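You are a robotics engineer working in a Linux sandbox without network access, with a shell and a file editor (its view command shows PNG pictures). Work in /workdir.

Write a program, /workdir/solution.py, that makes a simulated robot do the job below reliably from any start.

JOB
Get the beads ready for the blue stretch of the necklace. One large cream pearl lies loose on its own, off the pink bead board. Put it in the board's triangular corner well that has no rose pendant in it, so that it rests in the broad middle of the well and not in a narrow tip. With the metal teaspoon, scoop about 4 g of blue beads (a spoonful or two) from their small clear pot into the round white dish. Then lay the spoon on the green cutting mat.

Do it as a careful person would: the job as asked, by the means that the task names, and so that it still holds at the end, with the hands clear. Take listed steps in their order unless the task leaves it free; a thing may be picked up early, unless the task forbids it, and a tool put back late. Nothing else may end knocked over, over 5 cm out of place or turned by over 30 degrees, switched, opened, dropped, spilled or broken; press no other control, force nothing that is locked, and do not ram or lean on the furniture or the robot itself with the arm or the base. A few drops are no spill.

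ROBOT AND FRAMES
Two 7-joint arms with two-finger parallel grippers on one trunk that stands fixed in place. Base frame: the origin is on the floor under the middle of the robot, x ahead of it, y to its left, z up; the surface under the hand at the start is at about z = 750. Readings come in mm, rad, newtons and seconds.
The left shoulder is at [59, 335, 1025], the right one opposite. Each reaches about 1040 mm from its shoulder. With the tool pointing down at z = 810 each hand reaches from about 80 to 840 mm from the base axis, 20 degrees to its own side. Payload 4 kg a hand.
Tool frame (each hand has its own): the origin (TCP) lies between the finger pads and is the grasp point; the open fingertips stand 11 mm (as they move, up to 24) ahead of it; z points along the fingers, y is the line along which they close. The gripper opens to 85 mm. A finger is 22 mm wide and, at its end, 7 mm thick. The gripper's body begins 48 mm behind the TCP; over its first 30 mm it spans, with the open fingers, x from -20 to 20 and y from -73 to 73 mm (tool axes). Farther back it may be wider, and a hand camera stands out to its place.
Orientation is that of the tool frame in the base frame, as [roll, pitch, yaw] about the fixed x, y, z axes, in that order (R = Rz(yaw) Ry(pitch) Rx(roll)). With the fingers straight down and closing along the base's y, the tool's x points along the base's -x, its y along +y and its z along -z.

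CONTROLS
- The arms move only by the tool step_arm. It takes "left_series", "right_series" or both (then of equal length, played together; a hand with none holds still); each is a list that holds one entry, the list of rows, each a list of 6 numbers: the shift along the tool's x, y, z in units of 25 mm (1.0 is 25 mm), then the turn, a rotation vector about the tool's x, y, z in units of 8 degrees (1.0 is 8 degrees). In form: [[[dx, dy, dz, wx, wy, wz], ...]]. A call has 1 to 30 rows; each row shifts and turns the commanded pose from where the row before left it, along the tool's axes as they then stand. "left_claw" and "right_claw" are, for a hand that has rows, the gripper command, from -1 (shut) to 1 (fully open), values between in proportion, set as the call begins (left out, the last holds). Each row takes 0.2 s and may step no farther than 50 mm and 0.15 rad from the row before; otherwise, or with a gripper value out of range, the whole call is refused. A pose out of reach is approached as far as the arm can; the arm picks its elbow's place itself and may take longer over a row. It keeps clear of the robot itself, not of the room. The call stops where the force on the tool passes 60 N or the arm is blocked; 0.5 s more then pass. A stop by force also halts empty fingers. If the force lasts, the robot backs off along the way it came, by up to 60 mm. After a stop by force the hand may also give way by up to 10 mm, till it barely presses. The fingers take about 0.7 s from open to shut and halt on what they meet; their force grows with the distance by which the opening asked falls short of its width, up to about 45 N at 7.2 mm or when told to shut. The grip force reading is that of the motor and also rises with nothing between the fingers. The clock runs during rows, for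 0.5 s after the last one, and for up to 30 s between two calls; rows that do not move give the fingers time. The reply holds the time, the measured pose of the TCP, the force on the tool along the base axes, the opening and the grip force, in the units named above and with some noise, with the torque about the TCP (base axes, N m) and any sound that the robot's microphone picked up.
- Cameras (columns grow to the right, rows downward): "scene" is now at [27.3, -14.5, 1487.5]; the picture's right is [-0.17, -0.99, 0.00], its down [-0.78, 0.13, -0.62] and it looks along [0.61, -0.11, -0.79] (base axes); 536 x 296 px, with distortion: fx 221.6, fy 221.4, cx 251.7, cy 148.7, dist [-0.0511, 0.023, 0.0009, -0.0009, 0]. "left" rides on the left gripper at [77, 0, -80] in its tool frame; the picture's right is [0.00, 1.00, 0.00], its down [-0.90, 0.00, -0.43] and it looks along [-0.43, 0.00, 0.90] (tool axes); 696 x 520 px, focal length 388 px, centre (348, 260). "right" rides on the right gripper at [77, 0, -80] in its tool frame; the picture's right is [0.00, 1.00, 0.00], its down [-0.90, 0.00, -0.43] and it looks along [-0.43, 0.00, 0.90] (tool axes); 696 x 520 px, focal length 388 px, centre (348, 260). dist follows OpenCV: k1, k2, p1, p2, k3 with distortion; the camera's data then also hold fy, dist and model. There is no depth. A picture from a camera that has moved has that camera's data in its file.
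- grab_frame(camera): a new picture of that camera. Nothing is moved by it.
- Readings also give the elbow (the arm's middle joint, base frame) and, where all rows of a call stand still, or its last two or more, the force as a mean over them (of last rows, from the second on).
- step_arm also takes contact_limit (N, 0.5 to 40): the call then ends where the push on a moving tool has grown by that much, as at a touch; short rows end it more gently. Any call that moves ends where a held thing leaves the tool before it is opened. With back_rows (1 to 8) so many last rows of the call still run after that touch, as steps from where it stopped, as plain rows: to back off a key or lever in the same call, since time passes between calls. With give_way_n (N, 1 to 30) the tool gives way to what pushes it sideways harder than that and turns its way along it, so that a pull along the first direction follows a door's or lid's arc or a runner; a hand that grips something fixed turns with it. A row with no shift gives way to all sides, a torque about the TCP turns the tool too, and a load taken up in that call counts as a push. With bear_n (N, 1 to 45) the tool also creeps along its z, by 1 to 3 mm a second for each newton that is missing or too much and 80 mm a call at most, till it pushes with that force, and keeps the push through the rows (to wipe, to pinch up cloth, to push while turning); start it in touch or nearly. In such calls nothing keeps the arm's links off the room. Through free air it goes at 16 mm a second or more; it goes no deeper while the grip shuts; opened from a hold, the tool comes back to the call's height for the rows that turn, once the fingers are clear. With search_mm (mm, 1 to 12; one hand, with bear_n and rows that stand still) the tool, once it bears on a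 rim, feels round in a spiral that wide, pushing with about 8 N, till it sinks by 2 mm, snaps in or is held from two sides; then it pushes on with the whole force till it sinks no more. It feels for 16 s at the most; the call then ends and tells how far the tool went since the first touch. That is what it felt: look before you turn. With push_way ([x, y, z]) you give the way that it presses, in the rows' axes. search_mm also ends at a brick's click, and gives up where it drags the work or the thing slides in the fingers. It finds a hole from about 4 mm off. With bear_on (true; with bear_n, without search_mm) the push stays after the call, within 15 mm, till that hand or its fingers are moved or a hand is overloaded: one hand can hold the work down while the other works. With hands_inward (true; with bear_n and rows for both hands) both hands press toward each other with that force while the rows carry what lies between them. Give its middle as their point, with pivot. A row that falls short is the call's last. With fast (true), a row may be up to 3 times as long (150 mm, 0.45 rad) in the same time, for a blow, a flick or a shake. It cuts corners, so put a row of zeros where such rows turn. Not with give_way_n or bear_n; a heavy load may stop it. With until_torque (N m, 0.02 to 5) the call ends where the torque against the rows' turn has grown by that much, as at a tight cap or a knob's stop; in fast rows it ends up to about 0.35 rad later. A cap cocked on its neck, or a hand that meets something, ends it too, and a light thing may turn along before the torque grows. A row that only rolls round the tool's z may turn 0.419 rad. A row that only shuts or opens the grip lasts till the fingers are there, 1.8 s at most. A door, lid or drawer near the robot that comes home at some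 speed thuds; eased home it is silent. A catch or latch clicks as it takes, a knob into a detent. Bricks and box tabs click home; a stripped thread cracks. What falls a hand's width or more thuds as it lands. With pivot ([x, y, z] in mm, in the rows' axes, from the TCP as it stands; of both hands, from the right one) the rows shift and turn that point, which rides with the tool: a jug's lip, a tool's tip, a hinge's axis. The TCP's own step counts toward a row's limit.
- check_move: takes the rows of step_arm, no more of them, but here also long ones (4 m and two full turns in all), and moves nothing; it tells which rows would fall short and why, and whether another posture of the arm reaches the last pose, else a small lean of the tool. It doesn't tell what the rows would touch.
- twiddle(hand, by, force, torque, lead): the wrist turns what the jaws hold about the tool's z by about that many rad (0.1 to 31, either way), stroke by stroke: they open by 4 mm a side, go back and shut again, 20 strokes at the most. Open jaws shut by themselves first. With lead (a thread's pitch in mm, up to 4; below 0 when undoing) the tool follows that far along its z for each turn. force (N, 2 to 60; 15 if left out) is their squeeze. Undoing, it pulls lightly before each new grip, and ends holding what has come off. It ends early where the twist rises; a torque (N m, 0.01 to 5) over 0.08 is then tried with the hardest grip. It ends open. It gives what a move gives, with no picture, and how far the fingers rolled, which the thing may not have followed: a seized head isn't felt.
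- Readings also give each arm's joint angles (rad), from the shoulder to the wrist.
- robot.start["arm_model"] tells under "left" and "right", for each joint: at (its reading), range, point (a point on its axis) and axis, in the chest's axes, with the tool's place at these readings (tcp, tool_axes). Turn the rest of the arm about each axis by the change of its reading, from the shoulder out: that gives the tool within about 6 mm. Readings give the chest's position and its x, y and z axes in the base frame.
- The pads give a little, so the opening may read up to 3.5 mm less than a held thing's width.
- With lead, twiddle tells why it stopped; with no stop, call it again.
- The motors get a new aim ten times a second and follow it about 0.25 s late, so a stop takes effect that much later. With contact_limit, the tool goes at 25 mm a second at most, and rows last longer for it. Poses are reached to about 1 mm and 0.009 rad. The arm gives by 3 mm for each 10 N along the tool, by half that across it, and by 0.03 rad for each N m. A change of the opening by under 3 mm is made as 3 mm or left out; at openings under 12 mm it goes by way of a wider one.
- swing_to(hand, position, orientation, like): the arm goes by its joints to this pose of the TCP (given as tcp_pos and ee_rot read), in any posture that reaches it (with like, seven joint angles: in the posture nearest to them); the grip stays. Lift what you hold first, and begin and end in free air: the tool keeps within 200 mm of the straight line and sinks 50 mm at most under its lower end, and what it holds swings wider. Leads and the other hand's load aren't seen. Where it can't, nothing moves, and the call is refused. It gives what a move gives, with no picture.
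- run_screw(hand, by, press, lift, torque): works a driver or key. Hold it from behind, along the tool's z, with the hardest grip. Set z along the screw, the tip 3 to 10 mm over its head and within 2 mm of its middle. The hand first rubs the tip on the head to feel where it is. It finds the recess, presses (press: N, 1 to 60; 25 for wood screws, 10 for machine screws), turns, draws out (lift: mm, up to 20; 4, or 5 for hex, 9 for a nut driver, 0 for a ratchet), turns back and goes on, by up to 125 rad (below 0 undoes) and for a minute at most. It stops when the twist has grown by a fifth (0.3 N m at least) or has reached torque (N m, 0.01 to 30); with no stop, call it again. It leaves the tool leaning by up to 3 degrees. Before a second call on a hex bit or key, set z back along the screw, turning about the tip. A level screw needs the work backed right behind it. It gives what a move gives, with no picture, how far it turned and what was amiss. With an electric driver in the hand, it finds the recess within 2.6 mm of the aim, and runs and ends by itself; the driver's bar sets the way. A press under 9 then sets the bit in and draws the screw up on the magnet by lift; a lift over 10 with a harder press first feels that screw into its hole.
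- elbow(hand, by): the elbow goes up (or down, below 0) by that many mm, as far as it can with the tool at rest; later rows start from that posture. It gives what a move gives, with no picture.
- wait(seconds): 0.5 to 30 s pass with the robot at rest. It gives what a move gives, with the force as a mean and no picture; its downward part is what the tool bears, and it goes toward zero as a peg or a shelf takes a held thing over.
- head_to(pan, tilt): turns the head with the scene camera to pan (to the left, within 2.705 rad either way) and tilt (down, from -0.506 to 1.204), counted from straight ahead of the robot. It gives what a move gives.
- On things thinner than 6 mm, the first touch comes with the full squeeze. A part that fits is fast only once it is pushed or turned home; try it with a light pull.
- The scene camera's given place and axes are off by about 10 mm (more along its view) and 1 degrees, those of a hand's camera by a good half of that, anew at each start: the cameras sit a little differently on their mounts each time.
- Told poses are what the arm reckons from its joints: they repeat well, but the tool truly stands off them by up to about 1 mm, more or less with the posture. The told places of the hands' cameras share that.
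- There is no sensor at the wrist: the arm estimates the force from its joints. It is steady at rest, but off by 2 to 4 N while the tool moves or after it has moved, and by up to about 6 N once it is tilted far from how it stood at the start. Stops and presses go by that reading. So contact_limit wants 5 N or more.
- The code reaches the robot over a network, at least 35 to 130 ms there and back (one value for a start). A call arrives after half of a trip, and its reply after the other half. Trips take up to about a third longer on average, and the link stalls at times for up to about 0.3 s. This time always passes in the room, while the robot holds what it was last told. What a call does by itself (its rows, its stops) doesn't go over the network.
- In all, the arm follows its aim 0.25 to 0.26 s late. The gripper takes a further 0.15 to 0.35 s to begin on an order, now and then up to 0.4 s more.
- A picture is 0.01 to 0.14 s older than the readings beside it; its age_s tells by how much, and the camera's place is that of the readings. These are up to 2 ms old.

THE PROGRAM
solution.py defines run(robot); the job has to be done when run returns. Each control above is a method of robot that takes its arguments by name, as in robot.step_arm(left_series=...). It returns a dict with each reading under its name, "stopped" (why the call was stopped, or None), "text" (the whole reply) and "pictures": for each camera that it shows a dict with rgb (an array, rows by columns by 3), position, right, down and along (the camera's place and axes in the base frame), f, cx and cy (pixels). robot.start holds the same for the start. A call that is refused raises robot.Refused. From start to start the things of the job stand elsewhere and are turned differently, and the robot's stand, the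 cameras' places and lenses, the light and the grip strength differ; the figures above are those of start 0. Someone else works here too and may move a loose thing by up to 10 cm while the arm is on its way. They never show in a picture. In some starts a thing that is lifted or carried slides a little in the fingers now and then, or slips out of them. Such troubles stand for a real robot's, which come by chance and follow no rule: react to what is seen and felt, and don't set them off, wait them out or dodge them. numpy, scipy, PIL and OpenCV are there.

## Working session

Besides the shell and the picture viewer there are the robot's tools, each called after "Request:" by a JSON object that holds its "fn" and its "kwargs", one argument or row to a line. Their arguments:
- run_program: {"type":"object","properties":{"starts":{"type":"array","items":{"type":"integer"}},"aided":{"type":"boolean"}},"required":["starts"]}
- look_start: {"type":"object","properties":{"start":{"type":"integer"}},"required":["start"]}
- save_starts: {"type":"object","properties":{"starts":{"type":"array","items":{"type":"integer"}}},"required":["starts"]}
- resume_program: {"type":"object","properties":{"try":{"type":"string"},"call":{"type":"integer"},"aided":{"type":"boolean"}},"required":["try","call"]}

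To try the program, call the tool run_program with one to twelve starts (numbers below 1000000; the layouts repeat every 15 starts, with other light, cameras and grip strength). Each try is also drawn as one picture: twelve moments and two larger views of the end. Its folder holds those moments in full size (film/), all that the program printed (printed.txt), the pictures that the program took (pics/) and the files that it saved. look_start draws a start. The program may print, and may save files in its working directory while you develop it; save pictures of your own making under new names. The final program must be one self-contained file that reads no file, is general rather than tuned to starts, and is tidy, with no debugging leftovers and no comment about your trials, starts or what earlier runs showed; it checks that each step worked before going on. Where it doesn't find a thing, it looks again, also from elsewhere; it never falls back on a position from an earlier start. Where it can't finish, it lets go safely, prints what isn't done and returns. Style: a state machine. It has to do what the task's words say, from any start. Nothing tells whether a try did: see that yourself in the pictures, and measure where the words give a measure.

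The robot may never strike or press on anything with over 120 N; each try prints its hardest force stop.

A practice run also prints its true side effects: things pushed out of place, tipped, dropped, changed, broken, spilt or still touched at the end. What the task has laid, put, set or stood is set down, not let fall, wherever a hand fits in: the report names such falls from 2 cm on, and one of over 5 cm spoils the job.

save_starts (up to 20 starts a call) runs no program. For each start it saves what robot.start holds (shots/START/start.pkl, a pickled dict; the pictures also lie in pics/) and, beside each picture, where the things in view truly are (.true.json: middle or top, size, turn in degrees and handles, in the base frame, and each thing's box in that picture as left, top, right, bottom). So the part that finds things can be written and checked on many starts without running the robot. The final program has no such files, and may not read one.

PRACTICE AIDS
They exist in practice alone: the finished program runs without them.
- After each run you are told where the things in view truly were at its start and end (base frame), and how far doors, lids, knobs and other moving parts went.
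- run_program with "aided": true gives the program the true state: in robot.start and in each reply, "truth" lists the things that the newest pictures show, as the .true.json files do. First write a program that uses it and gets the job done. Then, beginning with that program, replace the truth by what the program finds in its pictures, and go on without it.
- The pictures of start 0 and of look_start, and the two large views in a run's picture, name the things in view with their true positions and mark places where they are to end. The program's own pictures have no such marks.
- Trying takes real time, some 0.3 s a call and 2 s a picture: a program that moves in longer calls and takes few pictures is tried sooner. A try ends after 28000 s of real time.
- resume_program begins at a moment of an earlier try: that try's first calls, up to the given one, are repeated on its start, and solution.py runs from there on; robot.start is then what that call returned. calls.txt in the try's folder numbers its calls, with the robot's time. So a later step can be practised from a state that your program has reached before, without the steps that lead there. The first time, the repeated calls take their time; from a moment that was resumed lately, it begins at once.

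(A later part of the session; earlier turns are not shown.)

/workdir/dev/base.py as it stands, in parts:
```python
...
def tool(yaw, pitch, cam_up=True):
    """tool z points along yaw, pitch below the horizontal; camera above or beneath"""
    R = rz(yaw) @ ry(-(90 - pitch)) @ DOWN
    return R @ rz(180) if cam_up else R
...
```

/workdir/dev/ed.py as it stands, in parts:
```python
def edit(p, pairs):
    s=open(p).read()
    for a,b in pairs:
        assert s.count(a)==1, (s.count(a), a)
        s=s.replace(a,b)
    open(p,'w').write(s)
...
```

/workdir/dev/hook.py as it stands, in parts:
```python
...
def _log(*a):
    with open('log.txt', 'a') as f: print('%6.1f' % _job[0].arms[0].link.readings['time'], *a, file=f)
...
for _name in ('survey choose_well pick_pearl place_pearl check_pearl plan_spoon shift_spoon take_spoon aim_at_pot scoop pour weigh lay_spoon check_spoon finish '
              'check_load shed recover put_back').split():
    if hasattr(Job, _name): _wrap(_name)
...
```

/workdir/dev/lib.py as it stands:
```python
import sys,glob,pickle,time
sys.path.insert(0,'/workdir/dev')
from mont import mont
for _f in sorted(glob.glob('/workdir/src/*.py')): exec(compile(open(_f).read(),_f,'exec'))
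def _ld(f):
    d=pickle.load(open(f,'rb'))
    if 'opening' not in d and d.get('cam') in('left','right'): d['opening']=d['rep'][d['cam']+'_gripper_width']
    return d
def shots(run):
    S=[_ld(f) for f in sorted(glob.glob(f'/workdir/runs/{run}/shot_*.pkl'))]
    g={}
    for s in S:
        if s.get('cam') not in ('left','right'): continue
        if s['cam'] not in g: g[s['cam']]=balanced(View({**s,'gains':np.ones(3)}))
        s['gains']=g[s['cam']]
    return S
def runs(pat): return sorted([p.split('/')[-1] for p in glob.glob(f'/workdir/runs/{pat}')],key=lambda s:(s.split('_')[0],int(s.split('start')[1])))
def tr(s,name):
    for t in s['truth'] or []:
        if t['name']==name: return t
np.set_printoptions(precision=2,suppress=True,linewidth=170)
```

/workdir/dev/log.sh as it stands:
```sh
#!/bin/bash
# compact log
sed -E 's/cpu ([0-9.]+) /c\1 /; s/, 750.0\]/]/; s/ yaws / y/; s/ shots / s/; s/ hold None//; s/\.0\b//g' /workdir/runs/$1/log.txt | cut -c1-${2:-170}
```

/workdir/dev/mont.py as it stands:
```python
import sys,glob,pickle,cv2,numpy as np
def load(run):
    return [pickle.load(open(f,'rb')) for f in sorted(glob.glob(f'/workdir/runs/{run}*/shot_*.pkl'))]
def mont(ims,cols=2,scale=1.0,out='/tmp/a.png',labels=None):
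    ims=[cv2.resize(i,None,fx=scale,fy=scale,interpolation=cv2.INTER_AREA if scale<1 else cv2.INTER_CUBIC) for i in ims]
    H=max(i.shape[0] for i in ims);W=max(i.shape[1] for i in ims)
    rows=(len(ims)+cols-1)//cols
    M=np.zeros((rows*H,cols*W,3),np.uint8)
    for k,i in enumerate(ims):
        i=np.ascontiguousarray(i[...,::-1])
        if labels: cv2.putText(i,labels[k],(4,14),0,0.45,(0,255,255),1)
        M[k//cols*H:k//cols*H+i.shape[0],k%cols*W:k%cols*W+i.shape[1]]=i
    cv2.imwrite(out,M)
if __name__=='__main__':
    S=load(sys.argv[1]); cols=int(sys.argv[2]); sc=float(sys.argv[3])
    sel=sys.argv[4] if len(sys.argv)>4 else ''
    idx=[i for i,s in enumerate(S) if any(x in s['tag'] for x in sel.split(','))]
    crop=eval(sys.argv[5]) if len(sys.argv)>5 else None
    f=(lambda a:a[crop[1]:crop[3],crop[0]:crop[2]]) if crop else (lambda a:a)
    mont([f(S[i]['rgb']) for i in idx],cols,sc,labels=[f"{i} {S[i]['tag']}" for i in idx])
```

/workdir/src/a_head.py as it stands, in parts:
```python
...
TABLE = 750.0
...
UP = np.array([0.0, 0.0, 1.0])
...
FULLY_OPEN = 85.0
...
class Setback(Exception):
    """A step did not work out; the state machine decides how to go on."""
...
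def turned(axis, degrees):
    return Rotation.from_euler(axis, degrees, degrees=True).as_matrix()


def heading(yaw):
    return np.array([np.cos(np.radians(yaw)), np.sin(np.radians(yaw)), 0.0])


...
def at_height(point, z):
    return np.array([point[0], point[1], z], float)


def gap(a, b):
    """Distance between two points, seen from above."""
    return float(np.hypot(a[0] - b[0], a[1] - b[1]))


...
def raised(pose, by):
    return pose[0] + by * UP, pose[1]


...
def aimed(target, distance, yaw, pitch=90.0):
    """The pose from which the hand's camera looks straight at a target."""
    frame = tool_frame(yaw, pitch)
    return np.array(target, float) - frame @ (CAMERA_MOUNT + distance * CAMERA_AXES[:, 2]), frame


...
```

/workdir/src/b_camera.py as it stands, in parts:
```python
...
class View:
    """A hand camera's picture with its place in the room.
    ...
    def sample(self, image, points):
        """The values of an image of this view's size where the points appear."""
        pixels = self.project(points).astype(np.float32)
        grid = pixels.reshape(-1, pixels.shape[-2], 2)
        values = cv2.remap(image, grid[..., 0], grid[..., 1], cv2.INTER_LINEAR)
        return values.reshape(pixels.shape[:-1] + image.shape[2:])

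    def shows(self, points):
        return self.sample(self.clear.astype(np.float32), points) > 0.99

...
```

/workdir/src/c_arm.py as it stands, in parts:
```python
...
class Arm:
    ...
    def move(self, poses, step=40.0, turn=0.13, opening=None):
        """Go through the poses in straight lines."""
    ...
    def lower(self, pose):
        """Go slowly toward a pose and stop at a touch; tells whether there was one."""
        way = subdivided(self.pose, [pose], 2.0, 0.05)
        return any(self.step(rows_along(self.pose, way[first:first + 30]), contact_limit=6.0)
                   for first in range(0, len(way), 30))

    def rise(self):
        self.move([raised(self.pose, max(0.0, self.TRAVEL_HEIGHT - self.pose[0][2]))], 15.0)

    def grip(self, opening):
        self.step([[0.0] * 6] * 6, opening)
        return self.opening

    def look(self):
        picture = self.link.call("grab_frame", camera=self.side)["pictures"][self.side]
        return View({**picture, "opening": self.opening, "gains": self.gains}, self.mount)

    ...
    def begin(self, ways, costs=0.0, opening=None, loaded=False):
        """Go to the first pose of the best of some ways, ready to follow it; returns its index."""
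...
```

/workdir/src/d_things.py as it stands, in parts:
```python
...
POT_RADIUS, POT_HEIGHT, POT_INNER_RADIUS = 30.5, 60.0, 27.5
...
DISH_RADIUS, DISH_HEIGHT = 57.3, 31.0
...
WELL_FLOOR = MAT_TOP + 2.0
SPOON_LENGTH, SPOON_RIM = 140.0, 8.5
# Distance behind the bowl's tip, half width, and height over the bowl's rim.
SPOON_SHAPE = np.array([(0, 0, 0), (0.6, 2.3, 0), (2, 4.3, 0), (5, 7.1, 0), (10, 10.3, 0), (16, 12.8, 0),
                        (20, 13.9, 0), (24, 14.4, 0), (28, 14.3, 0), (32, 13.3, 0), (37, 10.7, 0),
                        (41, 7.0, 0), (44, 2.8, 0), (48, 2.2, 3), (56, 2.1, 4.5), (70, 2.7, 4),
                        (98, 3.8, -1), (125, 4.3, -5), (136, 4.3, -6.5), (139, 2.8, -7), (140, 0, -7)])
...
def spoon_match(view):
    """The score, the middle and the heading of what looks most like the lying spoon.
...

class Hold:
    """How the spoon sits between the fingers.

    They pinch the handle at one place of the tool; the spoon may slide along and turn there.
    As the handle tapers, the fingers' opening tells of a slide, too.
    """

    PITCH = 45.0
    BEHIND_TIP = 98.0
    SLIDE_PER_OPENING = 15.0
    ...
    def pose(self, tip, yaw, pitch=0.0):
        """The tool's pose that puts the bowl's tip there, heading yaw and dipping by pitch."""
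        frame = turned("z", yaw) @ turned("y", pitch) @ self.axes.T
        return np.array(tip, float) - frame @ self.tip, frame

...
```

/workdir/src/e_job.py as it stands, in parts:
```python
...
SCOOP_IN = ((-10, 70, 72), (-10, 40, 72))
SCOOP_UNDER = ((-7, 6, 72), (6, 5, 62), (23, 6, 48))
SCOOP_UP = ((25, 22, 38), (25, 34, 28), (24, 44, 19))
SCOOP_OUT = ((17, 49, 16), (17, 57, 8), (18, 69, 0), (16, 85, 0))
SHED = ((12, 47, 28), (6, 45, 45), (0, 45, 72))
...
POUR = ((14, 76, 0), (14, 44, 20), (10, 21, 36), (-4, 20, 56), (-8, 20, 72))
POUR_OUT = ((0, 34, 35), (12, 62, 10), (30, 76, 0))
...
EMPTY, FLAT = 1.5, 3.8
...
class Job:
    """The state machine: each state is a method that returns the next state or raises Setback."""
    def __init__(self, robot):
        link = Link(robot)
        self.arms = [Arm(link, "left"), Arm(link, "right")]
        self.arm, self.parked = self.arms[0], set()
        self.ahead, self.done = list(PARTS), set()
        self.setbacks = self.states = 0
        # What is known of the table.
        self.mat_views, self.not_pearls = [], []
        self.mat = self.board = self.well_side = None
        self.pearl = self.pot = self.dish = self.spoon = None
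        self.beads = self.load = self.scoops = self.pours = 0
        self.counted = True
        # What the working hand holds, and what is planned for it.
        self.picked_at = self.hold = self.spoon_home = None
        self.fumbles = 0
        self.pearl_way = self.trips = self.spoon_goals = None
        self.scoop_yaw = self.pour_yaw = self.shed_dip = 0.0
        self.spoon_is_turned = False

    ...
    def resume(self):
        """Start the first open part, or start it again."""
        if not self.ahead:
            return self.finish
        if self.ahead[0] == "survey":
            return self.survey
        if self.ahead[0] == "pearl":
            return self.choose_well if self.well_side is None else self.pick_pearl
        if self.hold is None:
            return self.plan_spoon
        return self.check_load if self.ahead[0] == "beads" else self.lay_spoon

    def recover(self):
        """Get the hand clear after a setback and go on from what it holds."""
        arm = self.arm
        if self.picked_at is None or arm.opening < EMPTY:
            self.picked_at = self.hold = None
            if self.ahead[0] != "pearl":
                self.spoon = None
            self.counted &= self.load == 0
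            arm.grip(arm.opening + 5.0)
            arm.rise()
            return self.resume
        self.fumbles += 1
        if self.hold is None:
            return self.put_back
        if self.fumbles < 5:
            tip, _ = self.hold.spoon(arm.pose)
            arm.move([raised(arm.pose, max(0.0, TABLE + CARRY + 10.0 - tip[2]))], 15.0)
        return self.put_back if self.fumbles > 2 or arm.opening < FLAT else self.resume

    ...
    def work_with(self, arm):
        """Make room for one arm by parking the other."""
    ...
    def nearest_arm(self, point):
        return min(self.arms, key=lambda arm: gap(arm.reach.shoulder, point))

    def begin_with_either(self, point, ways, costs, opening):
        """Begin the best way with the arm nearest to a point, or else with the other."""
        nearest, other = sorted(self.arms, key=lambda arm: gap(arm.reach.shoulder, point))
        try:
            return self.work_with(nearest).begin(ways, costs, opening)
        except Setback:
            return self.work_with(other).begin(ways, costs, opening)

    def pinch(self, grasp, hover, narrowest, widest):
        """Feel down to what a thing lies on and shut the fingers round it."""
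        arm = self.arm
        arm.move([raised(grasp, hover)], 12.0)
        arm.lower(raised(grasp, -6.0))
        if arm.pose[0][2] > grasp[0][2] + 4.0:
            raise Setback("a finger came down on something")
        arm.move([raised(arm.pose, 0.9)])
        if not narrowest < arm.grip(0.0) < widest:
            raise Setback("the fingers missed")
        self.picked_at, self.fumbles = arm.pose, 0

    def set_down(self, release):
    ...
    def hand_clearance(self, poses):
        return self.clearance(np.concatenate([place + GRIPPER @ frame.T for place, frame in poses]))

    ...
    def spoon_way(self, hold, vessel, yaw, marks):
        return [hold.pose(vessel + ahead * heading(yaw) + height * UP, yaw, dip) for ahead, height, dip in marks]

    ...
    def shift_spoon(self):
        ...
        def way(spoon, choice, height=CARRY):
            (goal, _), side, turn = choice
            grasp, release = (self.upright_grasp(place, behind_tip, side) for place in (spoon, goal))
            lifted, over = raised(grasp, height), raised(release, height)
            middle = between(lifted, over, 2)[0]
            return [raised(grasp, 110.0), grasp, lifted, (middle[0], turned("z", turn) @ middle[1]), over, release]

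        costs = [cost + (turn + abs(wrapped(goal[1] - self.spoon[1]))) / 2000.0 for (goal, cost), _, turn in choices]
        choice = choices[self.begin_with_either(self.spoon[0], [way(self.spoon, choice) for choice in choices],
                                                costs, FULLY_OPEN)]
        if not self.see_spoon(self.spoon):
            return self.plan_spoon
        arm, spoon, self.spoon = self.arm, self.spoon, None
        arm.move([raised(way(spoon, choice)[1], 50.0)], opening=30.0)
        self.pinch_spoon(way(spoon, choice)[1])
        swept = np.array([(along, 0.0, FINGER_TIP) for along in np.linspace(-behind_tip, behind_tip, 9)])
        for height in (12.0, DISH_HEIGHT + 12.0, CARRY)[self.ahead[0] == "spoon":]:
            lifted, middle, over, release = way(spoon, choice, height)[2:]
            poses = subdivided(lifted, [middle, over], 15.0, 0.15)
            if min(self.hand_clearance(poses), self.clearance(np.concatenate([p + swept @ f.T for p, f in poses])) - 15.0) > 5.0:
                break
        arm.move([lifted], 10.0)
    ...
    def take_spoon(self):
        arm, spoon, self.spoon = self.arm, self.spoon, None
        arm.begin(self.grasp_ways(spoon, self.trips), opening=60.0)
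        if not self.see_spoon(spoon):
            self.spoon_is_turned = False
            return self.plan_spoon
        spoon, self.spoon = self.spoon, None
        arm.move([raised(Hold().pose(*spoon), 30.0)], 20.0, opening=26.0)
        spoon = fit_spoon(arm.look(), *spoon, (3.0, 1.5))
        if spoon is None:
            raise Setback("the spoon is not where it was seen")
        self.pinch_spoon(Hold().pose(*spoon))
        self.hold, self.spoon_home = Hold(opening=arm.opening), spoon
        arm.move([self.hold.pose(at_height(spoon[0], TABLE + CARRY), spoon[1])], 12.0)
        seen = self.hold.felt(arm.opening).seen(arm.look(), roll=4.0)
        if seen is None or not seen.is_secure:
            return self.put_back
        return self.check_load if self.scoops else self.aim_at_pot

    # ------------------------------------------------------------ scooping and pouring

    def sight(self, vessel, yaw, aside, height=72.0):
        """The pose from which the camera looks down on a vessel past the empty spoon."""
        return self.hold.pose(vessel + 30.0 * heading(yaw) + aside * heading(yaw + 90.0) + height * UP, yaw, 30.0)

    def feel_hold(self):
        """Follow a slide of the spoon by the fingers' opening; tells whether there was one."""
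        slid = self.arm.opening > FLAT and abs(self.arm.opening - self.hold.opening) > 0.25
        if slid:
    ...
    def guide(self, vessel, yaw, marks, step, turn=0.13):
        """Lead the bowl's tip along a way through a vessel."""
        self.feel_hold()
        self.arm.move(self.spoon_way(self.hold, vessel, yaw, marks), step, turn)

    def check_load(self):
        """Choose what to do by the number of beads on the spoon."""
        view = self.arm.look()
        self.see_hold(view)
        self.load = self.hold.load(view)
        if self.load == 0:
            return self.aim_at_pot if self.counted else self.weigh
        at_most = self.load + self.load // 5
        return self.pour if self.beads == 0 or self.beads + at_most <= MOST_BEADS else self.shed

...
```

View /tmp/a.png

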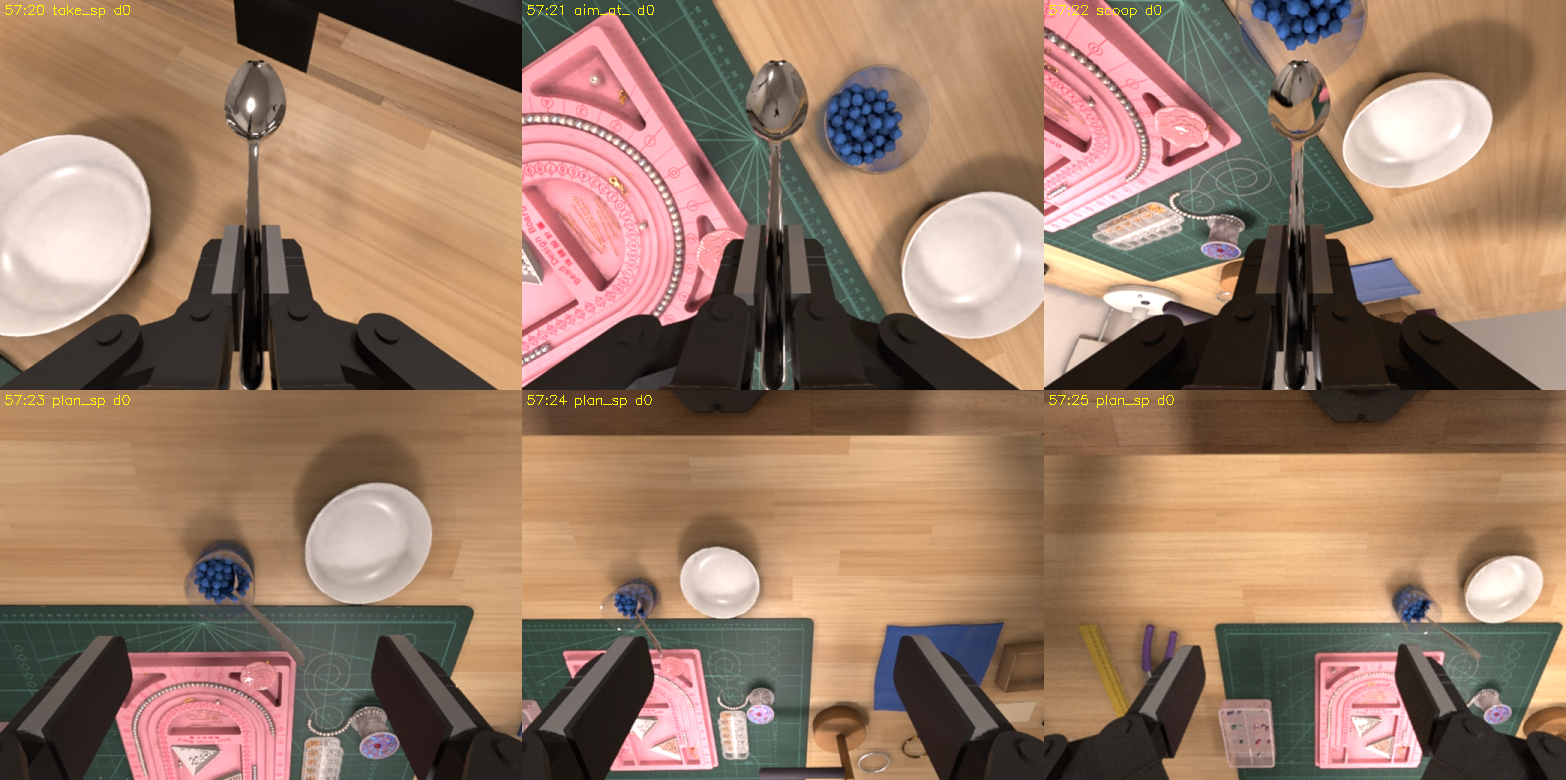

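View /workdir/runs/027_start57/film.png

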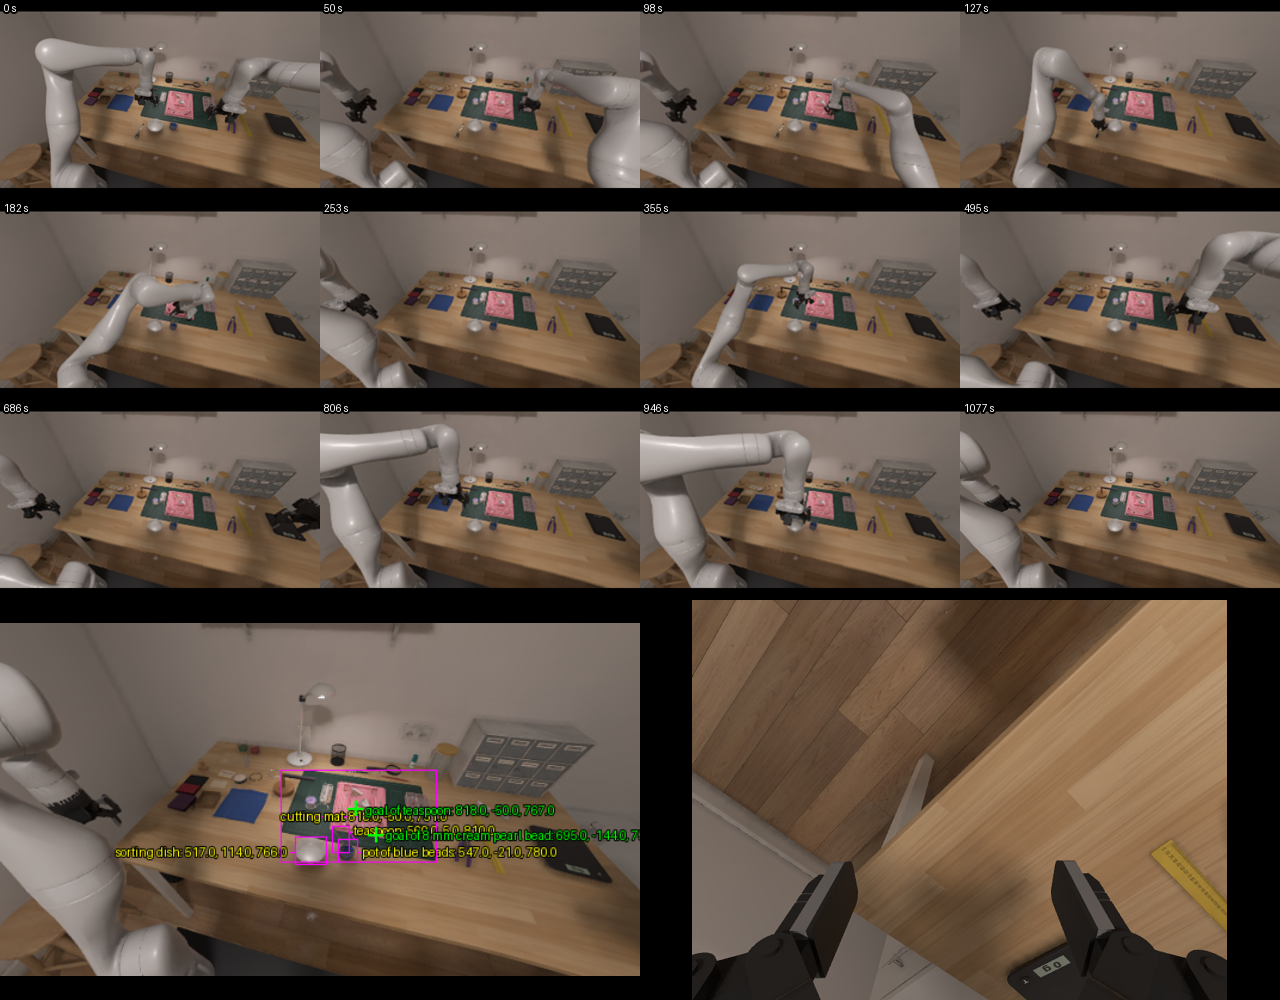

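```bash
cd /workdir && dev/log.sh 019_start4 170 | head -30; grep -l "held thing left" runs/*/log.txt | while read f; do echo $f $(grep -A1 "held thing left" $f | grep -v SETBACK | grep -v '^--' | awk '{print $2}' | tr '\n' ' '); done; ls runs | wc -l
```

```text
  47.3 survey right c12.8 s12 pot [530.5, -142.1] w 85.3 beads 0 y[0, 0] dip 0
  61.4 choose_well right c0.2 s14 pot [530.5, -142.1] w 85.3 beads 0 y[0, 0] dip 0
  72.9 pick_pearl right c0.4 s16 pot [530.5, -142.1] w 7.9 beads 0 y[0, 0] dip 0
  83.5 place_pearl right c0.1 s16 pot [530.5, -142.1] w 11.9 beads 0 y[0, 0] dip 0
  85.3 check_pearl right c0.2 s17 pot [530.5, -142.1] w 85.3 beads 0 y[0, 0] dip 0
  85.3 plan_spoon right c1.9 s17 pot [530.5, -142.1] w 85.3 beads 0 y[0, 0] dip 0
 108.9 SETBACK stopped in row 8 (left hand): the held thing left the tool; the commanded pose is now the measured one
 108.9 shift_spoon left c1 s18 pot [530.5, -142.1] w 0 beads 0 y[0, 0] dip 0
 112.8 recover left c0 s18 pot [530.5, -142.1] w 6.1 beads 0 y[0, 0] dip 0
 118.1 plan_spoon left c2.9 s19 pot [530.5, -142.1] w 85.3 beads 0 y[0, 0] dip 0
 135.7 SETBACK the fingers missed
 135.7 shift_spoon left c1 s20 pot [530.5, -142.1] w 0 beads 0 y[0, 0] dip 0
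 139.6 recover left c0 s20 pot [530.5, -142.1] w 6.1 beads 0 y[0, 0] dip 0
 149.6 plan_spoon right c1.8 s21 pot [530.5, -142.1] w 85.3 beads 0 y[0, 0] dip 0
 152 swing right
 178.3 take_spoon right c1.1 s23 pot [530.5, -142.1] hold [98, 0, 0, 0] w 7.6 beads 0 y[0, 0] dip 0
 178.3    load 0
 178.3 check_load right c0.1 s24 pot [530.5, -142.1] hold [98, 0, 0, 0] w 7.6 beads 0 y[0, 0] dip 0
 186.7 aim_at_pot right c1 s25 pot [531.5, -140.8] hold [97, -1.6, 1.9, 24.2] w 7.6 beads 0 y[-45, -45] dip 0
 200.2 scoop right c0 s26 pot [531.5, -140.8] hold [97, -1.6, 1.9, 24.2] w 2.9 beads 0 y[-45, -45] dip 0
 200.2    load 0
 200.2 check_load right c0.1 s27 pot [531.5, -140.8] hold [97, -1.6, 1.9, 24.2] w 2.9 beads 0 y[-45, -45] dip 0
 205.4 aim_at_pot right c0.8 s28 pot [534.5, -137.5] hold [103.4, 6.9, 7.3, 68] w 2.9 beads 0 y[-60, -25] dip 0
 208.1 SETBACK the right hand fell short of its aim
 208.1 scoop right c0 s28 pot [534.5, -137.5] hold [103.4, 6.9, 7.3, 68] w 2.9 beads 0 y[-60, -25] dip 0
 210.8 recover right c0 s28 pot [534.5, -137.5] w 7.9 beads 0 y[-60, -25] dip 0
 213.3 swing right
 317.4 SETBACK the spoon is nowhere to be seen
 317.4 plan_spoon left c30.5 s37 pot [534.5, -137.5] w 85.3 beads 0 y[-60, -25] dip 0
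 323.8 recover left c0 s37 pot [534.5, -137.5] w 85.3 beads 0 y[-60, -25] dip 0
runs/019_start2/log.txt pour
runs/019_start4/log.txt shift_spoon
runs/019_start7/log.txt take_spoon take_spoon
runs/023_start15/log.txt take_spoon
runs/023_start16/log.txt put_back take_spoon take_spoon take_spoon
runs/023_start19/log.txt take_spoon aim_at_pot
runs/024_start28/log.txt take_spoon
runs/025_start30/log.txt take_spoon
runs/025_start31/log.txt take_spoon take_spoon take_spoon
runs/026_start44/log.txt take_spoon take_spoon
runs/026_start46/log.txt aim_at_pot
runs/026_start50/log.txt aim_at_pot take_spoon
runs/027_start57/log.txt scoop
runs/027_start73/log.txt take_spoon take_spoon
84
```

```bash
cd /workdir && dev/log.sh 019_start2 190 | sed -n 6,30p; echo; dev/log.sh 027_start73 150 | sed -n 6,50p; cat runs/027_start57/printed.txt | head -8 | cut -c1-250
```

```text
  84.1 plan_spoon right c0.8 s17 pot [474.2, 70.6] w 85.2 beads 0 y[0, 0] dip 0
 101.3 take_spoon right c1 s19 pot [474.2, 70.6] hold [98, 0, 0, 0] w 7.7 beads 0 y[0, 0] dip 0
 101.3    load 3
 101.3 check_load right c0.1 s20 pot [474.2, 70.6] hold [98, 0, 0, 0] w 7.7 beads 0 y[0, 0] dip 0
 108.3 SETBACK stopped in row 11 (right hand): the held thing left the tool; the commanded pose is now the measured one
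 108.3 pour right c0.1 s20 pot [474.2, 70.6] hold [98, 0, 0, 0] w 0 beads 0 y[0, 0] dip 0
 111.4 recover right c0 s20 pot [474.2, 70.6] w 6 beads 0 y[0, 0] dip 0
 128.4 plan_spoon right c2.1 s21 pot [474.2, 70.6] w 85.2 beads 0 y[0, 0] dip 0
 128.4 check right hand would fall short: row 13, 14 (row 13: the arm would meet the other arm; short by 69 mm and 0 rad; another posture of the arm reaches the last pose)
 147.7 take_spoon right c1 s23 pot [474.2, 70.6] hold [98, 0, 0, 0] w 7.7 beads 0 y[0, 0] dip 0
 147.7    load 0
 147.7 check_load right c0.1 s24 pot [474.2, 70.6] hold [98, 0, 0, 0] w 7.7 beads 0 y[0, 0] dip 0
 154.5 aim_at_pot right c0.9 s25 pot [469.3, 73.4] hold [93.8, 3.4, 0.1, 4.4] w 7.7 beads 0 y[-15, -15] dip 0
 167.9 scoop right c0 s26 pot [469.3, 73.4] hold [93.8, 3.4, 0.1, 4.4] w 7.7 beads 0 y[-15, -15] dip 0
 167.9    load 14
 167.9 check_load right c0.1 s27 pot [469.3, 73.4] hold [93.8, 3.4, 0.1, 4.4] w 7.7 beads 0 y[-15, -15] dip 0
 182.5    load 0
 182.5 pour right c0.2 s29 pot [469.3, 73.4] hold [93.8, 3.4, 0.1, 4.4] w 7.7 beads 0 y[-15, -15] dip 0
 184.4    dish 16
 186.5    dish 15
 186.5 weigh right c0.1 s31 pot [469.3, 73.4] hold [93.8, 3.4, 0.1, 4.4] w 7.7 beads 16 y[-15, -15] dip 0
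 203.3 lay_spoon right c0.5 s32 pot [469.3, 73.4] w 23.5 beads 16 y[-15, -15] dip 0
 205.8 check_spoon right c0.9 s33 pot [469.3, 73.4] w 85.2 beads 16 y[-15, -15] dip 0
 212 finish right c0.1 s33 pot [469.3, 73.4] w 85.2 beads 16 y[-15, -15] dip 0

 100.6 plan_spoon right c1.5 s17 pot [540.1, -32.5] w 85.1 beads 0 y[0, 0] dip 0
 137 shift_spoon left c0.8 s18 pot [540.1, -32.5] w 22.7 beads 0 y[0, 0] dip 0
 141 plan_spoon right c0.7 s18 pot [540.1, -32.5] w 85.1 beads 0 y[0, 0] dip 0
 164 slide 7.7 0
 165.4 SETBACK stopped in row 5 (right hand): the held thing left the tool; the commanded pose is now the measured one
 165.4 take_spoon right c0.9 s20 pot [540.1, -32.5] hold [98, 0, 0, 0] w 0 beads 0 y[0, 0] dip 0
 168.8 recover right c0 s20 pot [540.1, -32.5] w 6.1 beads 0 y[0, 0] dip 0
 190.6 plan_spoon right c1.7 s21 pot [540.1, -32.5] w 85.1 beads 0 y[0, 0] dip 0
 217.4 take_spoon right c0.9 s24 pot [540.1, -32.5] hold [98, 0, 0, 0] w 7.7 beads 0 y[0, 0] dip 0
 221.6 aim_at_pot right c0.6 s25 pot [535.2, -27.6] hold [95.7, -0.9, -0.7, 0] w 7.7 beads 0 y[105, 105] dip 0
 234.8 scoop right c0 s26 pot [535.2, -27.6] hold [95.7, -0.9, -0.7, 0] w 7.7 beads 0 y[105, 105] dip 0
 234.8    load 13
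 234.8 check_load right c0.1 s27 pot [535.2, -27.6] hold [95.2, -3.8, -0.5, 0] w 7.7 beads 0 y[105, 105] dip 0
 246.7    load 0
 246.7 pour right c0.2 s29 pot [535.2, -27.6] hold [95.2, -3.8, -0.5, 0] w 7.7 beads 0 y[105, 120] dip 0
 246.7 slide 7.7 7.2
 249.2    dish 13
 250.9    dish 13
 250.9 weigh right c0.2 s31 pot [535.2, -27.6] hold [95.2, -3.8, -0.5, 0] w 7.2 beads 13 y[105, 120] dip 0
 253.5 aim_at_pot right c0.6 s32 pot [535.2, -25.1] hold [85.8, 2.7, 0, 0] w 7.2 beads 13 y[120, 120] dip 0
 266.7 scoop right c0 s33 pot [535.2, -25.1] hold [85.8, 2.7, 0, 0] w 7.2 beads 13 y[120, 120] dip 0
 266.7    load 10
 266.7 check_load right c0.1 s34 pot [535.2, -25.1] hold [85.7, 1.4, 0.3, 0] w 7.2 beads 13 y[120, 120] dip 0
 275.8 shed right c0.1 s34 pot [535.2, -25.1] hold [85.7, 1.4, 0.3, 0] w 7.2 beads 13 y[120, 120] dip 40.333333333333336
 275.8    load 9
 275.8 check_load right c0.2 s35 pot [535.2, -25.1] hold [85.9, 1.1, 0.2, 0] w 7.2 beads 13 y[120, 120] dip 40.333333333333336
 281.9 slide 7.2 6.7
 285.3 shed right c0.1 s35 pot [535.2, -25.1] hold [85.9, 1.1, 0.2, 0] w 6.7 beads 13 y[120, 120] dip 42.833333333333336
 285.3    load 2
 285.3 check_load right c0.2 s36 pot [535.2, -25.1] hold [84.5, 2.3, 0.1, 0] w 6.7 beads 13 y[120, 120] dip 42.833333333333336
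 297    load 0
 297 pour right c0.2 s38 pot [535.2, -25.1] hold [84.5, 2.3, 0.1, 0] w 6.7 beads 13 y[120, 120] dip 42.833333333333336
 297 slide 6.7 6.4
 299.4    dish 15
 301.2    dish 14
 301.2 weigh right c0.2 s40 pot [535.2, -25.1] hold [84.5, 2.3, 0.1, 0] w 6.4 beads 15 y[120, 120] dip 42.833333333333336
 304.2 aim_at_pot right c0.6 s41 pot [535.6, -26] hold [77.1, 7.4, -0.2, 0] w 6.4 beads 15 y[105, 105] dip 42.833333333333336
 318.1 put_back right c0.4 s42 pot [535.6, -26] w 22.7 beads 15 y[105, 105] dip 42.833333333333336
 318.1 plan_spoon right c0.7 s42 pot [535.6, -26] w 22.7 beads 15 y[105, 105] dip 42.833333333333336
 336.2 slide 7.7 0
 338.1 SETBACK stopped in row 7 (right hand): the held thing left the tool; the commanded pose is now the measured one
 338.1 take_spoon right c0.9 s44 pot [535.6, -26] hold [98, 0, 0, 0] w 0 beads 15 y[105, 105] dip 42.833333333333336
 341.1 recover right c0 s44 pot [535.6, -26] w 6.1 beads 15 y[105, 105] dip 42.833333333333336
 358.4 plan_spoon right c1.7 s45 pot [535.6, -26] w 84.8 beads 15 y[105, 105] dip 42.833333333333336
 385.1 take_spoon right c0.9 s48 pot [535.6, -26] hold [98, 0, 0, 0] w 7.7 beads 15 y[105, 105] dip 42.833333333333336
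scoop: stopped in row 17 (left hand): the held thing left the tool; the commanded pose is now the measured one
plan_spoon: there is no free place from which to take the spoon
plan_spoon: there is no free place from which to take the spoon
plan_spoon: there is no free place from which to take the spoon
shift_spoon: the spoon is not where it was seen
plan_spoon: there is no free place from which to take the spoon
plan_spoon: there is no free place from which to take the spoon
plan_spoon: the spoon is nowhere to be seen
```

```bash
cd /workdir && cat > /tmp/t.py <<'E'
exec(open('/workdir/dev/lib.py').read())
S=shots('027_start57')
for i in (19,20,22,23,24):
    print(i,S[i]['tag'],[t for t in S[i]['truth'] if 'spoon' in t['name'] or 'pot' in t['name']])
s=S[22]; v=View(s,s['mount']); h=Hold(*s['hold']); print(v.tcp+v.tool@h.tip, (v.tool@h.axes)[:,0])
for i in (23,24,25,27,28,29,30,31,32,33,38):
    v=View(S[i],S[i]['mount']); print(i,S[i]['cam'],v.origin,spoon_match(v))
E
python /tmp/t.py; cat dev/build.sh; cat dev/ed.py; ls dev
```

```text
19 take_spoon [{'name': 'teaspoon', 'centre': [460.0, 217.0, 757.0], 'size': [140.0, 29.0, 14.0], 'yaw': -150.0, 'tilt': 3, 'foot_top_z': [749.0, 765.0], 'handles': [[477.0, 226.0, 757.0]]}, {'name': 'pot of blue beads', 'centre': [545.0, -22.0, 780.0], 'size': [62.0, 60.0, 60.0], 'yaw': 163.0, 'tilt': 0, 'foot_top_z': [750.0, 810.0]}]
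20 take_spoon [{'name': 'teaspoon', 'centre': [460.0, 217.0, 827.0], 'size': [140.0, 29.0, 14.0], 'yaw': -151.0, 'tilt': 0, 'foot_top_z': [820.0, 835.0], 'handles': [[477.0, 227.0, 827.0]]}, {'name': 'pot of blue beads', 'centre': [545.0, -22.0, 780.0], 'size': [62.0, 60.0, 60.0], 'yaw': 163.0, 'tilt': 0, 'foot_top_z': [750.0, 810.0]}]
22 scoop [{'name': 'teaspoon', 'centre': [564.0, 8.0, 886.0], 'size': [140.0, 29.0, 14.0], 'yaw': -122.0, 'tilt': 73, 'foot_top_z': [817.0, 955.0], 'handles': [[567.0, 13.0, 905.0]]}, {'name': 'pot of blue beads', 'centre': [545.0, -22.0, 780.0], 'size': [62.0, 60.0, 60.0], 'yaw': 163.0, 'tilt': 0, 'foot_top_z': [750.0, 810.0]}]
23 plan_spoon [{'name': 'teaspoon', 'centre': [561.0, 6.0, 811.0], 'size': [140.0, 29.0, 14.0], 'yaw': -117.0, 'tilt': 54, 'foot_top_z': [750.0, 871.0], 'handles': [[566.0, 17.0, 826.0]]}, {'name': 'pot of blue beads', 'centre': [547.0, -21.0, 780.0], 'size': [62.0, 60.0, 60.0], 'yaw': 164.0, 'tilt': 0, 'foot_top_z': [750.0, 810.0]}]
24 plan_spoon [{'name': 'teaspoon', 'centre': [561.0, 6.0, 811.0], 'size': [140.0, 29.0, 14.0], 'yaw': -117.0, 'tilt': 54, 'foot_top_z': [750.0, 871.0], 'handles': [[566.0, 17.0, 826.0]]}, {'name': 'pot of blue beads', 'centre': [547.0, -21.0, 780.0], 'size': [62.0, 60.0, 60.0], 'yaw': 164.0, 'tilt': 0, 'foot_top_z': [750.0, 810.0]}]
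[552.24 -12.61 820.02] [-0.16 -0.26 -0.95]
23 left [ 435.36   11.04 1036.25] (np.float32(0.2999073), array([775.46, 133.75, 760.  ]), np.float64(336.0))
24 left [ 335.23  202.62 1168.9 ] (np.float32(0.28913087), array([923.75, 336.41, 760.  ]), np.float64(188.0))
25 right [ 316.39 -196.81 1189.37] (np.float32(0.4123831), array([624.73,  70.93, 760.  ]), np.float64(52.0))
27 right [ 338.53 -444.88 1189.6 ] (np.float32(0.3374331), array([ 679.8 , -471.88,  760.  ]), np.float64(332.0))
28 left [ 356.64  471.55 1169.3 ] (np.float32(0.20081748), array([655.96, 267.65, 760.  ]), np.float64(16.0))
29 right [ 478.7  -157.48 1188.56] (np.float32(0.39670485), array([1133.17, -134.61,  760.  ]), np.float64(92.0))
30 left [ 497.26  144.66 1169.41] (np.float32(0.28675878), array([941.49, 363.44, 760.  ]), np.float64(280.0))
31 right [ 249.09  -65.02 1190.26] (np.float32(0.39112914), array([ 301.  , -441.06,  760.  ]), np.float64(92.0))
32 left [ 265.72   90.36 1166.5 ] (np.float32(0.32152617), array([793.69, 128.1 , 760.  ]), np.float64(340.0))
33 right [ 315.28 -197.41 1190.58] (np.float32(0.43837935), array([625.52,  70.33, 760.  ]), np.float64(52.0))
38 right [ 413.25 -158.98 1058.56] (np.float32(0.5232304), array([631.51,  95.35, 760.  ]), np.float64(56.0))
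#!/bin/bash
cd /workdir; cat src/*.py > solution.py
[ "$1" = final ] || cat dev/hook.py "$@" >> solution.py
python3 -m py_compile solution.py && wc -l solution.py
def edit(p, pairs):
    s=open(p).read()
    for a,b in pairs:
        assert s.count(a)==1, (s.count(a), a)
        s=s.replace(a,b)
    open(p,'w').write(s)
def cut(p,a,b,new):
    s=open(p).read(); i=s.index(a); j=s.index(b,i)
    open(p,'w').write(s[:i]+new+s[j:])
J='/workdir/src/e_job.py'; D='/workdir/src/d_things.py'; C='/workdir/src/c_arm.py'; B='/workdir/src/b_camera.py'; A='/workdir/src/a_head.py'
amt.sh
base.py
build.sh
crops.py
dishes.py
e1.py
e10.py
e11.py
e12.py
e13.py
e2.py
e20.py
e3.py
e4.py
e5.py
e6.py
e7.py
e8.py
e9.py
ed.py
holds.py
hook.py
lib.py
loads.py
loads2.py
log.sh
mont.py
mounts.pkl
own.py
pots.py
reach.py
side.py
sp.py
spoons.py
src_v1
src_v2
x_body.py
x_level.py
```

```bash
cd /workdir && cp -r src dev/src_v3 && cat > /tmp/lean.py <<'E'
def ridge(views, points, aside):
    """How much each view shows a narrow band at some points that is unlike what lies on both sides of it."""
    values = []
    for view in views:
        image = np.dstack(view.tints) * np.float32([0.7, 1.5, 1.5])
        middle, left, right = (view.sample(image, points + shift * aside) for shift in (0.0, 7.0, -7.0))
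        band = np.sum((middle - left) * (middle - right), axis=-1)
        values.append(np.sqrt(np.clip(band, 0.0, 0.16)) * view.shows(points))
    return np.array(values)


def find_leaning_spoon(views, vessel, radius, height, dips, dbg=None):
    def handles(trials, lengths):
        around, skew, dip, lift = np.radians(trials[:, 0]), np.radians(trials[:, 1]), np.radians(trials[:, 2]), trials[:, 3]
        rim = vessel + np.column_stack([radius * np.cos(around), radius * np.sin(around), height + lift])
        outward = np.column_stack([np.cos(around + skew) * np.cos(dip), np.sin(around + skew) * np.cos(dip), np.sin(dip)])
        aside = np.column_stack([-np.sin(around + skew), np.cos(around + skew), 0.0 * skew])
        return rim[:, None] + lengths[:, None] * outward[:, None], aside[:, None]

    def scores(trials, lengths):
        return np.concatenate([np.sort(ridge(views, *handles(trials[k:k + 20000], lengths)).mean(axis=2), axis=0)[:-1].mean(axis=0)
                               for k in range(0, len(trials), 20000)])

    lengths = np.arange(8.0, 49.0, 5.0)
    trials = np.array(list(itertools.product(np.arange(0.0, 360.0, 170.0 / radius), np.arange(-48.0, 49.0, 6.0), dips, [2.0])))
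    sc = scores(trials, lengths)
    best = trials[np.argmax(sc)]
    for size in (1.0, 0.5):
        trials = best + size * np.array(list(itertools.product(range(-3, 4), repeat=4))) * [60.0 / radius, 2.0, 2.0, 1.5]
        s2 = scores(trials, np.arange(4.0, 49.0, 2.0))
        best = trials[np.argmax(s2)]
    lengths = np.arange(0.0, 130.0, 2.0)
    points, aside = handles(best[None], lengths)
    profile = np.median(ridge(views, points, aside)[:, 0], axis=0)
    end = np.argmax(np.cumsum(profile - 0.5 * s2.max()))
    return s2.max(), best, points[0, end], profile
E
cat > /tmp/t.py <<'E'
exec(open('/workdir/dev/lib.py').read()); exec(open('/tmp/lean.py').read())
S=shots('027_start57')
for idx in ((23,24,25),(23,38,31),(0,1,3)):
    V=[View(S[i],S[23 if S[i]['cam']=='left' else 25]['mount']) for i in idx]
    for ves,r,h,d in ((S[23]['state']['pot'],POT_RADIUS,POT_HEIGHT,np.arange(15,70,5.)),(S[23]['state']['dish'],DISH_RADIUS,DISH_HEIGHT,np.arange(-25,30,5.))):
        t=time.time(); o=find_leaning_spoon(V,ves,r,h,d); print(idx,o[:3],round(time.time()-t,1))
    
print(np.array([561,6,811])-70*(heading(-117)*np.cos(np.radians(54))-UP*np.sin(np.radians(54))))
E
python /tmp/t.py
```

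```text
(23, 24, 25) (np.float32(0.2452519), array([62.3, -2. , 44. ,  2. ]), array([577.14,  33.92, 843.95])) 0.2
(23, 24, 25) (np.float32(0.07298764), array([336.47, -57.  , -18.  ,   2.  ]), array([587.48, -14.62, 748.39])) 0.2
(23, 38, 31) (np.float32(0.1637756), array([57.38, 13.  , 48.  ,  2.  ]), array([573.8 ,  34.12, 847.67])) 0.2
(23, 38, 31) (np.float32(0.078464106), array([258.46, -57.  ,  32.  ,  -3.25]), array([483.85,  48.49, 792.59])) 0.2
(0, 1, 3) (np.float32(0.095322445), array([40.66, 57.  , 16.  ,  5.75]), array([562.79,  49.49, 830.63])) 0.2
(0, 1, 3) (np.float32(0.06437362), array([332.98, -57.  , -21.  ,   5.  ]), array([572.74,  46.44, 770.23])) 0.2
[579.68  42.66 867.63]
```

```bash
cd /workdir && cat > /tmp/e.py <<'E'
exec(open('/workdir/dev/ed.py').read())
edit(D,[('''class Hold:
    """How the spoon''','''def band_contrast(views, points, aside):
    """For each view, how far what it shows at some points differs from what lies on both sides of them."""
    contrasts = []
    for view in views:
        image = np.dstack(view.tints) * np.float32([0.7, 1.5, 1.5])
        middle, left, right = (view.sample(image, points + shift * aside) for shift in (0.0, 7.0, -7.0))
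        contrasts.append(np.sqrt(np.clip(np.sum((middle - left) * (middle - right), axis=-1), 0.0, 0.16)) * view.shows(points))
    return np.array(contrasts)


def find_leaning_spoon(views, rim, radius, dips):
    """The tip, the heading and the dip of a spoon whose handle sticks out over a vessel's rim, or None.

    A trial gives the bearing of the place on the rim, the handle's skew and slope, and its height over the rim.
    """
    def handles(trials, lengths):
        around, skew, slope = np.radians(trials[:, :3]).T
        start = rim + np.column_stack([radius * np.cos(around), radius * np.sin(around), trials[:, 3]])
        outward = np.column_stack([np.cos(around + skew), np.sin(around + skew), np.tan(slope)]) * np.cos(slope)[:, None]
        aside = np.column_stack([-np.sin(around + skew), np.cos(around + skew), 0.0 * skew])
        return start[:, None] + lengths[:, None] * outward[:, None], aside[:, None]

    def best_of(trials, step):
        contrasts = band_contrast(views, *handles(trials, np.arange(5.0, 49.0, step))).mean(axis=2)
        scores = np.sort(contrasts, axis=0)[:-1].mean(axis=0)
        return trials[np.argmax(scores)], scores.max()

    coarse = itertools.product(np.arange(0.0, 360.0, 170.0 / radius), np.arange(-48.0, 49.0, 6.0), dips, [2.0])
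    best, score = best_of(np.array(list(coarse)), 5.0)
    for size in (1.0, 0.5):
        nearby = np.array(list(itertools.product(range(-3, 4), repeat=4))) * [60.0 / radius, 2.0, 2.0, 1.5]
        best, score = best_of(best + size * nearby, 2.0)
    if score < 0.15:
        return None
    points, aside = handles(best[None], np.arange(0.0, 126.0, 2.0))
    profile = np.median(band_contrast(views, points, aside)[:, 0], axis=0)
    end = points[0, np.argmax(np.cumsum(profile - 0.4 * score))]
    yaw, dip = best[0] + best[1] + 180.0, best[2] + HANDLE_DROOP
    return end + turned("z", yaw) @ turned("y", dip) @ [SPOON_LENGTH, 0.0, -SPOON_SHAPE[-1, 2]], yaw, dip


class Hold:
    """How the spoon'''),
('SPOON_LENGTH, SPOON_RIM = 140.0, 8.5\n','SPOON_LENGTH, SPOON_RIM = 140.0, 8.5\nHANDLE_DROOP = 9.0\n'),
])
edit(C,[('''    def rise(self):
        self.move([raised(self.pose, max(0.0, self.TRAVEL_HEIGHT - self.pose[0][2]))], 15.0)''','''    def rise(self, height=TRAVEL_HEIGHT):
        self.move([raised(self.pose, max(0.0, height - self.pose[0][2]))], 15.0)''')])
edit(J,[
('self.picked_at = self.hold = self.spoon_home = None','self.picked_at = self.hold = self.spoon_home = self.lost_at = self.leaning = None'),
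('''        if self.hold is None:
            return self.plan_spoon
        return self.check_load''','''        if self.hold is None:
            return self.plan_spoon if self.lost_at is None else self.look_in_vessels
        return self.check_load'''),
('''            self.picked_at = self.hold = None
            if self.ahead[0] != "pearl":
                self.spoon = None
            self.counted &= self.load == 0
            arm.grip(arm.opening + 5.0)
            arm.rise()
            return self.resume
''','''            slipped = self.picked_at is not None and self.ahead[0] != "pearl"
            self.picked_at = self.hold = None
            if self.ahead[0] != "pearl":
                self.spoon = None
            if slipped:
                self.lost_at = arm.pose[0]
            self.counted &= self.load == 0
            arm.grip(arm.opening + 5.0)
            arm.rise(TABLE + SPOON_LENGTH + 30.0 if slipped else arm.TRAVEL_HEIGHT)
            return self.resume
'''),
('''        self.picked_at, self.fumbles = arm.pose, 0
''','''        self.picked_at, self.lost_at, self.fumbles = arm.pose, None, 0
'''),
('''    # ------------------------------------------------------------ scooping and pouring
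''','''    def look_in_vessels(self):
        """Look from three sides whether the spoon that slipped out leans in the pot or the dish."""
        for vessel, radius, height, dips, way_out in (
                (self.pot, POT_RADIUS, POT_HEIGHT, np.arange(5.0, 66.0, 5.0), (SHED[-1], SCOOP_IN[0], SCOOP_OUT[-1])),
                (self.dish, DISH_RADIUS, DISH_HEIGHT, np.arange(-25.0, 26.0, 5.0), POUR + POUR_OUT)):
            if vessel is None or gap(vessel, self.lost_at) > radius + SPOON_LENGTH:
                continue
            arm, views = self.work_with(self.nearest_arm(vessel)), []
            turns = np.array([0.0, 20.0, -20.0, 40.0, -40.0])
            for yaw in (170.0, 90.0, 10.0):
                arm.begin([[aimed(vessel + 70.0 * UP, 250.0, -arm.sign * (yaw + turn))] for turn in turns],
                          np.abs(turns) / 100.0, FULLY_OPEN)
                views.append(arm.look())
            spoon = find_leaning_spoon(views, vessel + height * UP, radius, dips)
            if spoon is not None:
                self.leaning = spoon, vessel, way_out
                return self.free_spoon
        return self.plan_spoon

    def free_spoon(self):
        """Take the leaning spoon by its handle and tip what it carries into the same vessel."""
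        (tip, yaw, dip), vessel, way_out = self.leaning
        holds = [Hold(behind_tip, min(0.0, dip) - steeper) for behind_tip in (98.0, 110.0, 122.0) for steeper in (0.0, 20.0)]
        ways, costs = [], []
        for hold in holds:
            place, frame = hold.pose(tip, yaw, dip)
            grasp = place + 3.0 * frame[:, 2], frame
            before = place - 45.0 * frame[:, 2], frame
            ways.append([(at_height(before[0], TABLE + SPOON_LENGTH + 30.0), frame), before, grasp,
                         *self.spoon_way(hold, vessel, yaw, way_out)])
            costs.append(max(0.0, 12.0 - self.hand_clearance([grasp])) / 10.0 + hold.parameters[0] / 300.0 - hold.parameters[1] / 200.0)
        k = self.begin_with_either(vessel, ways, costs, 36.0)
        arm = self.arm
        arm.move([ways[k][1]], 15.0)
        arm.lower(ways[k][2])
        if not EMPTY < arm.grip(0.0) < 9.5:
            arm.grip(36.0)
            arm.move(ways[k][1::-1], 15.0)
            raise Setback("the fingers missed")
        self.hold = Hold(*holds[k].parameters, arm.opening)
        self.picked_at, self.lost_at, self.fumbles, self.counted = self.hold.pose(*self.spoon_home), None, 2, False
        self.guide(vessel, yaw, way_out, 6.0, 0.06)
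        self.load = 0
        return self.put_back

    # ------------------------------------------------------------ scooping and pouring
'''),
('''        arm, spoon, self.spoon = self.arm, self.spoon, None
        arm.move([raised(way(spoon, choice)[1], 50.0)], opening=30.0)''','''        arm, spoon, self.spoon_home, self.spoon = self.arm, self.spoon, self.spoon, None
        arm.move([raised(way(spoon, choice)[1], 50.0)], opening=30.0)'''),
('return self.check_load if self.scoops else self.aim_at_pot','return self.aim_at_pot if self.counted else self.weigh'),
])
E
python /tmp/e.py; sed -i "s/'check_load shed recover put_back'/'check_load shed recover put_back look_in_vessels free_spoon'/" dev/hook.py; grep -n "self.scoops" src/e_job.py
```

```text
50:        self.beads = self.load = self.scoops = self.pours = 0
668:        self.scoops, self.shed_dip = self.scoops + 1, 0.0
721:        return self.part_done() if self.beads >= FEWEST_BEADS - (self.scoops > 3) else self.aim_at_pot
```

```bash
cd /workdir && cat > /tmp/e.py <<'E'
exec(open('/workdir/dev/ed.py').read())
edit(J,[('return self.aim_at_pot if self.counted else self.weigh\n\n    def look_in','return self.check_load if self.scoops else self.aim_at_pot\n\n    def look_in')])
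E
python /tmp/e.py; cat > dev/x_drop.py <<'E'


# ------------------------------------------------ development only: let the spoon go at chosen moments, to practise getting it back
_guide = Job.guide
_plan = []
def _dropping_guide(self, vessel, yaw, marks, step, turn=0.13):
    caller = _sys._getframe(1).f_code.co_name
    if not _plan:
        h = int(self.arms[0].link.robot.start['pictures']['left']['rgb'].astype(int).sum())
        pots = [SCOOP_IN[1], SCOOP_UNDER[0], SCOOP_UNDER[1], SCOOP_UNDER[2], SCOOP_UP[0]]
        dishes = [POUR[2], POUR[3], POUR[4], POUR_OUT[0], POUR_OUT[1]]
        _plan.extend([pots[h % 5], pots[(h + 2) % 5], dishes[h // 5 % 5], None])
        _log('plan', _plan)
    marks = list(marks)
    if caller in ('scoop', 'pour') and _plan[0] in marks:
        _guide(self, vessel, yaw, marks[:marks.index(_plan[0]) + 1], step, turn)
        _log('DROP at', _plan.pop(0))
        self.arm.grip(16.0)
        self.arm.move([raised(self.arm.pose, 45.0)], 15.0)
        self.arm.grip(0.0)
        self.setbacks = self.states = 0
        raise Setback('dropped for practice')
    return _guide(self, vessel, yaw, marks, step, turn)
Job.guide = _dropping_guide
_lean = find_leaning_spoon
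def find_leaning_spoon(*a):
    r = _lean(*a); _log('   leaning', r and [np.round(x, 0).tolist() for x in r], [{k: t[k] for k in ('centre', 'yaw', 'tilt')} for t in _truth[0] or [] if 'spoon' in t['name']]); return r
E
dev/build.sh dev/x_drop.py
```

```text
1805 solution.py
```

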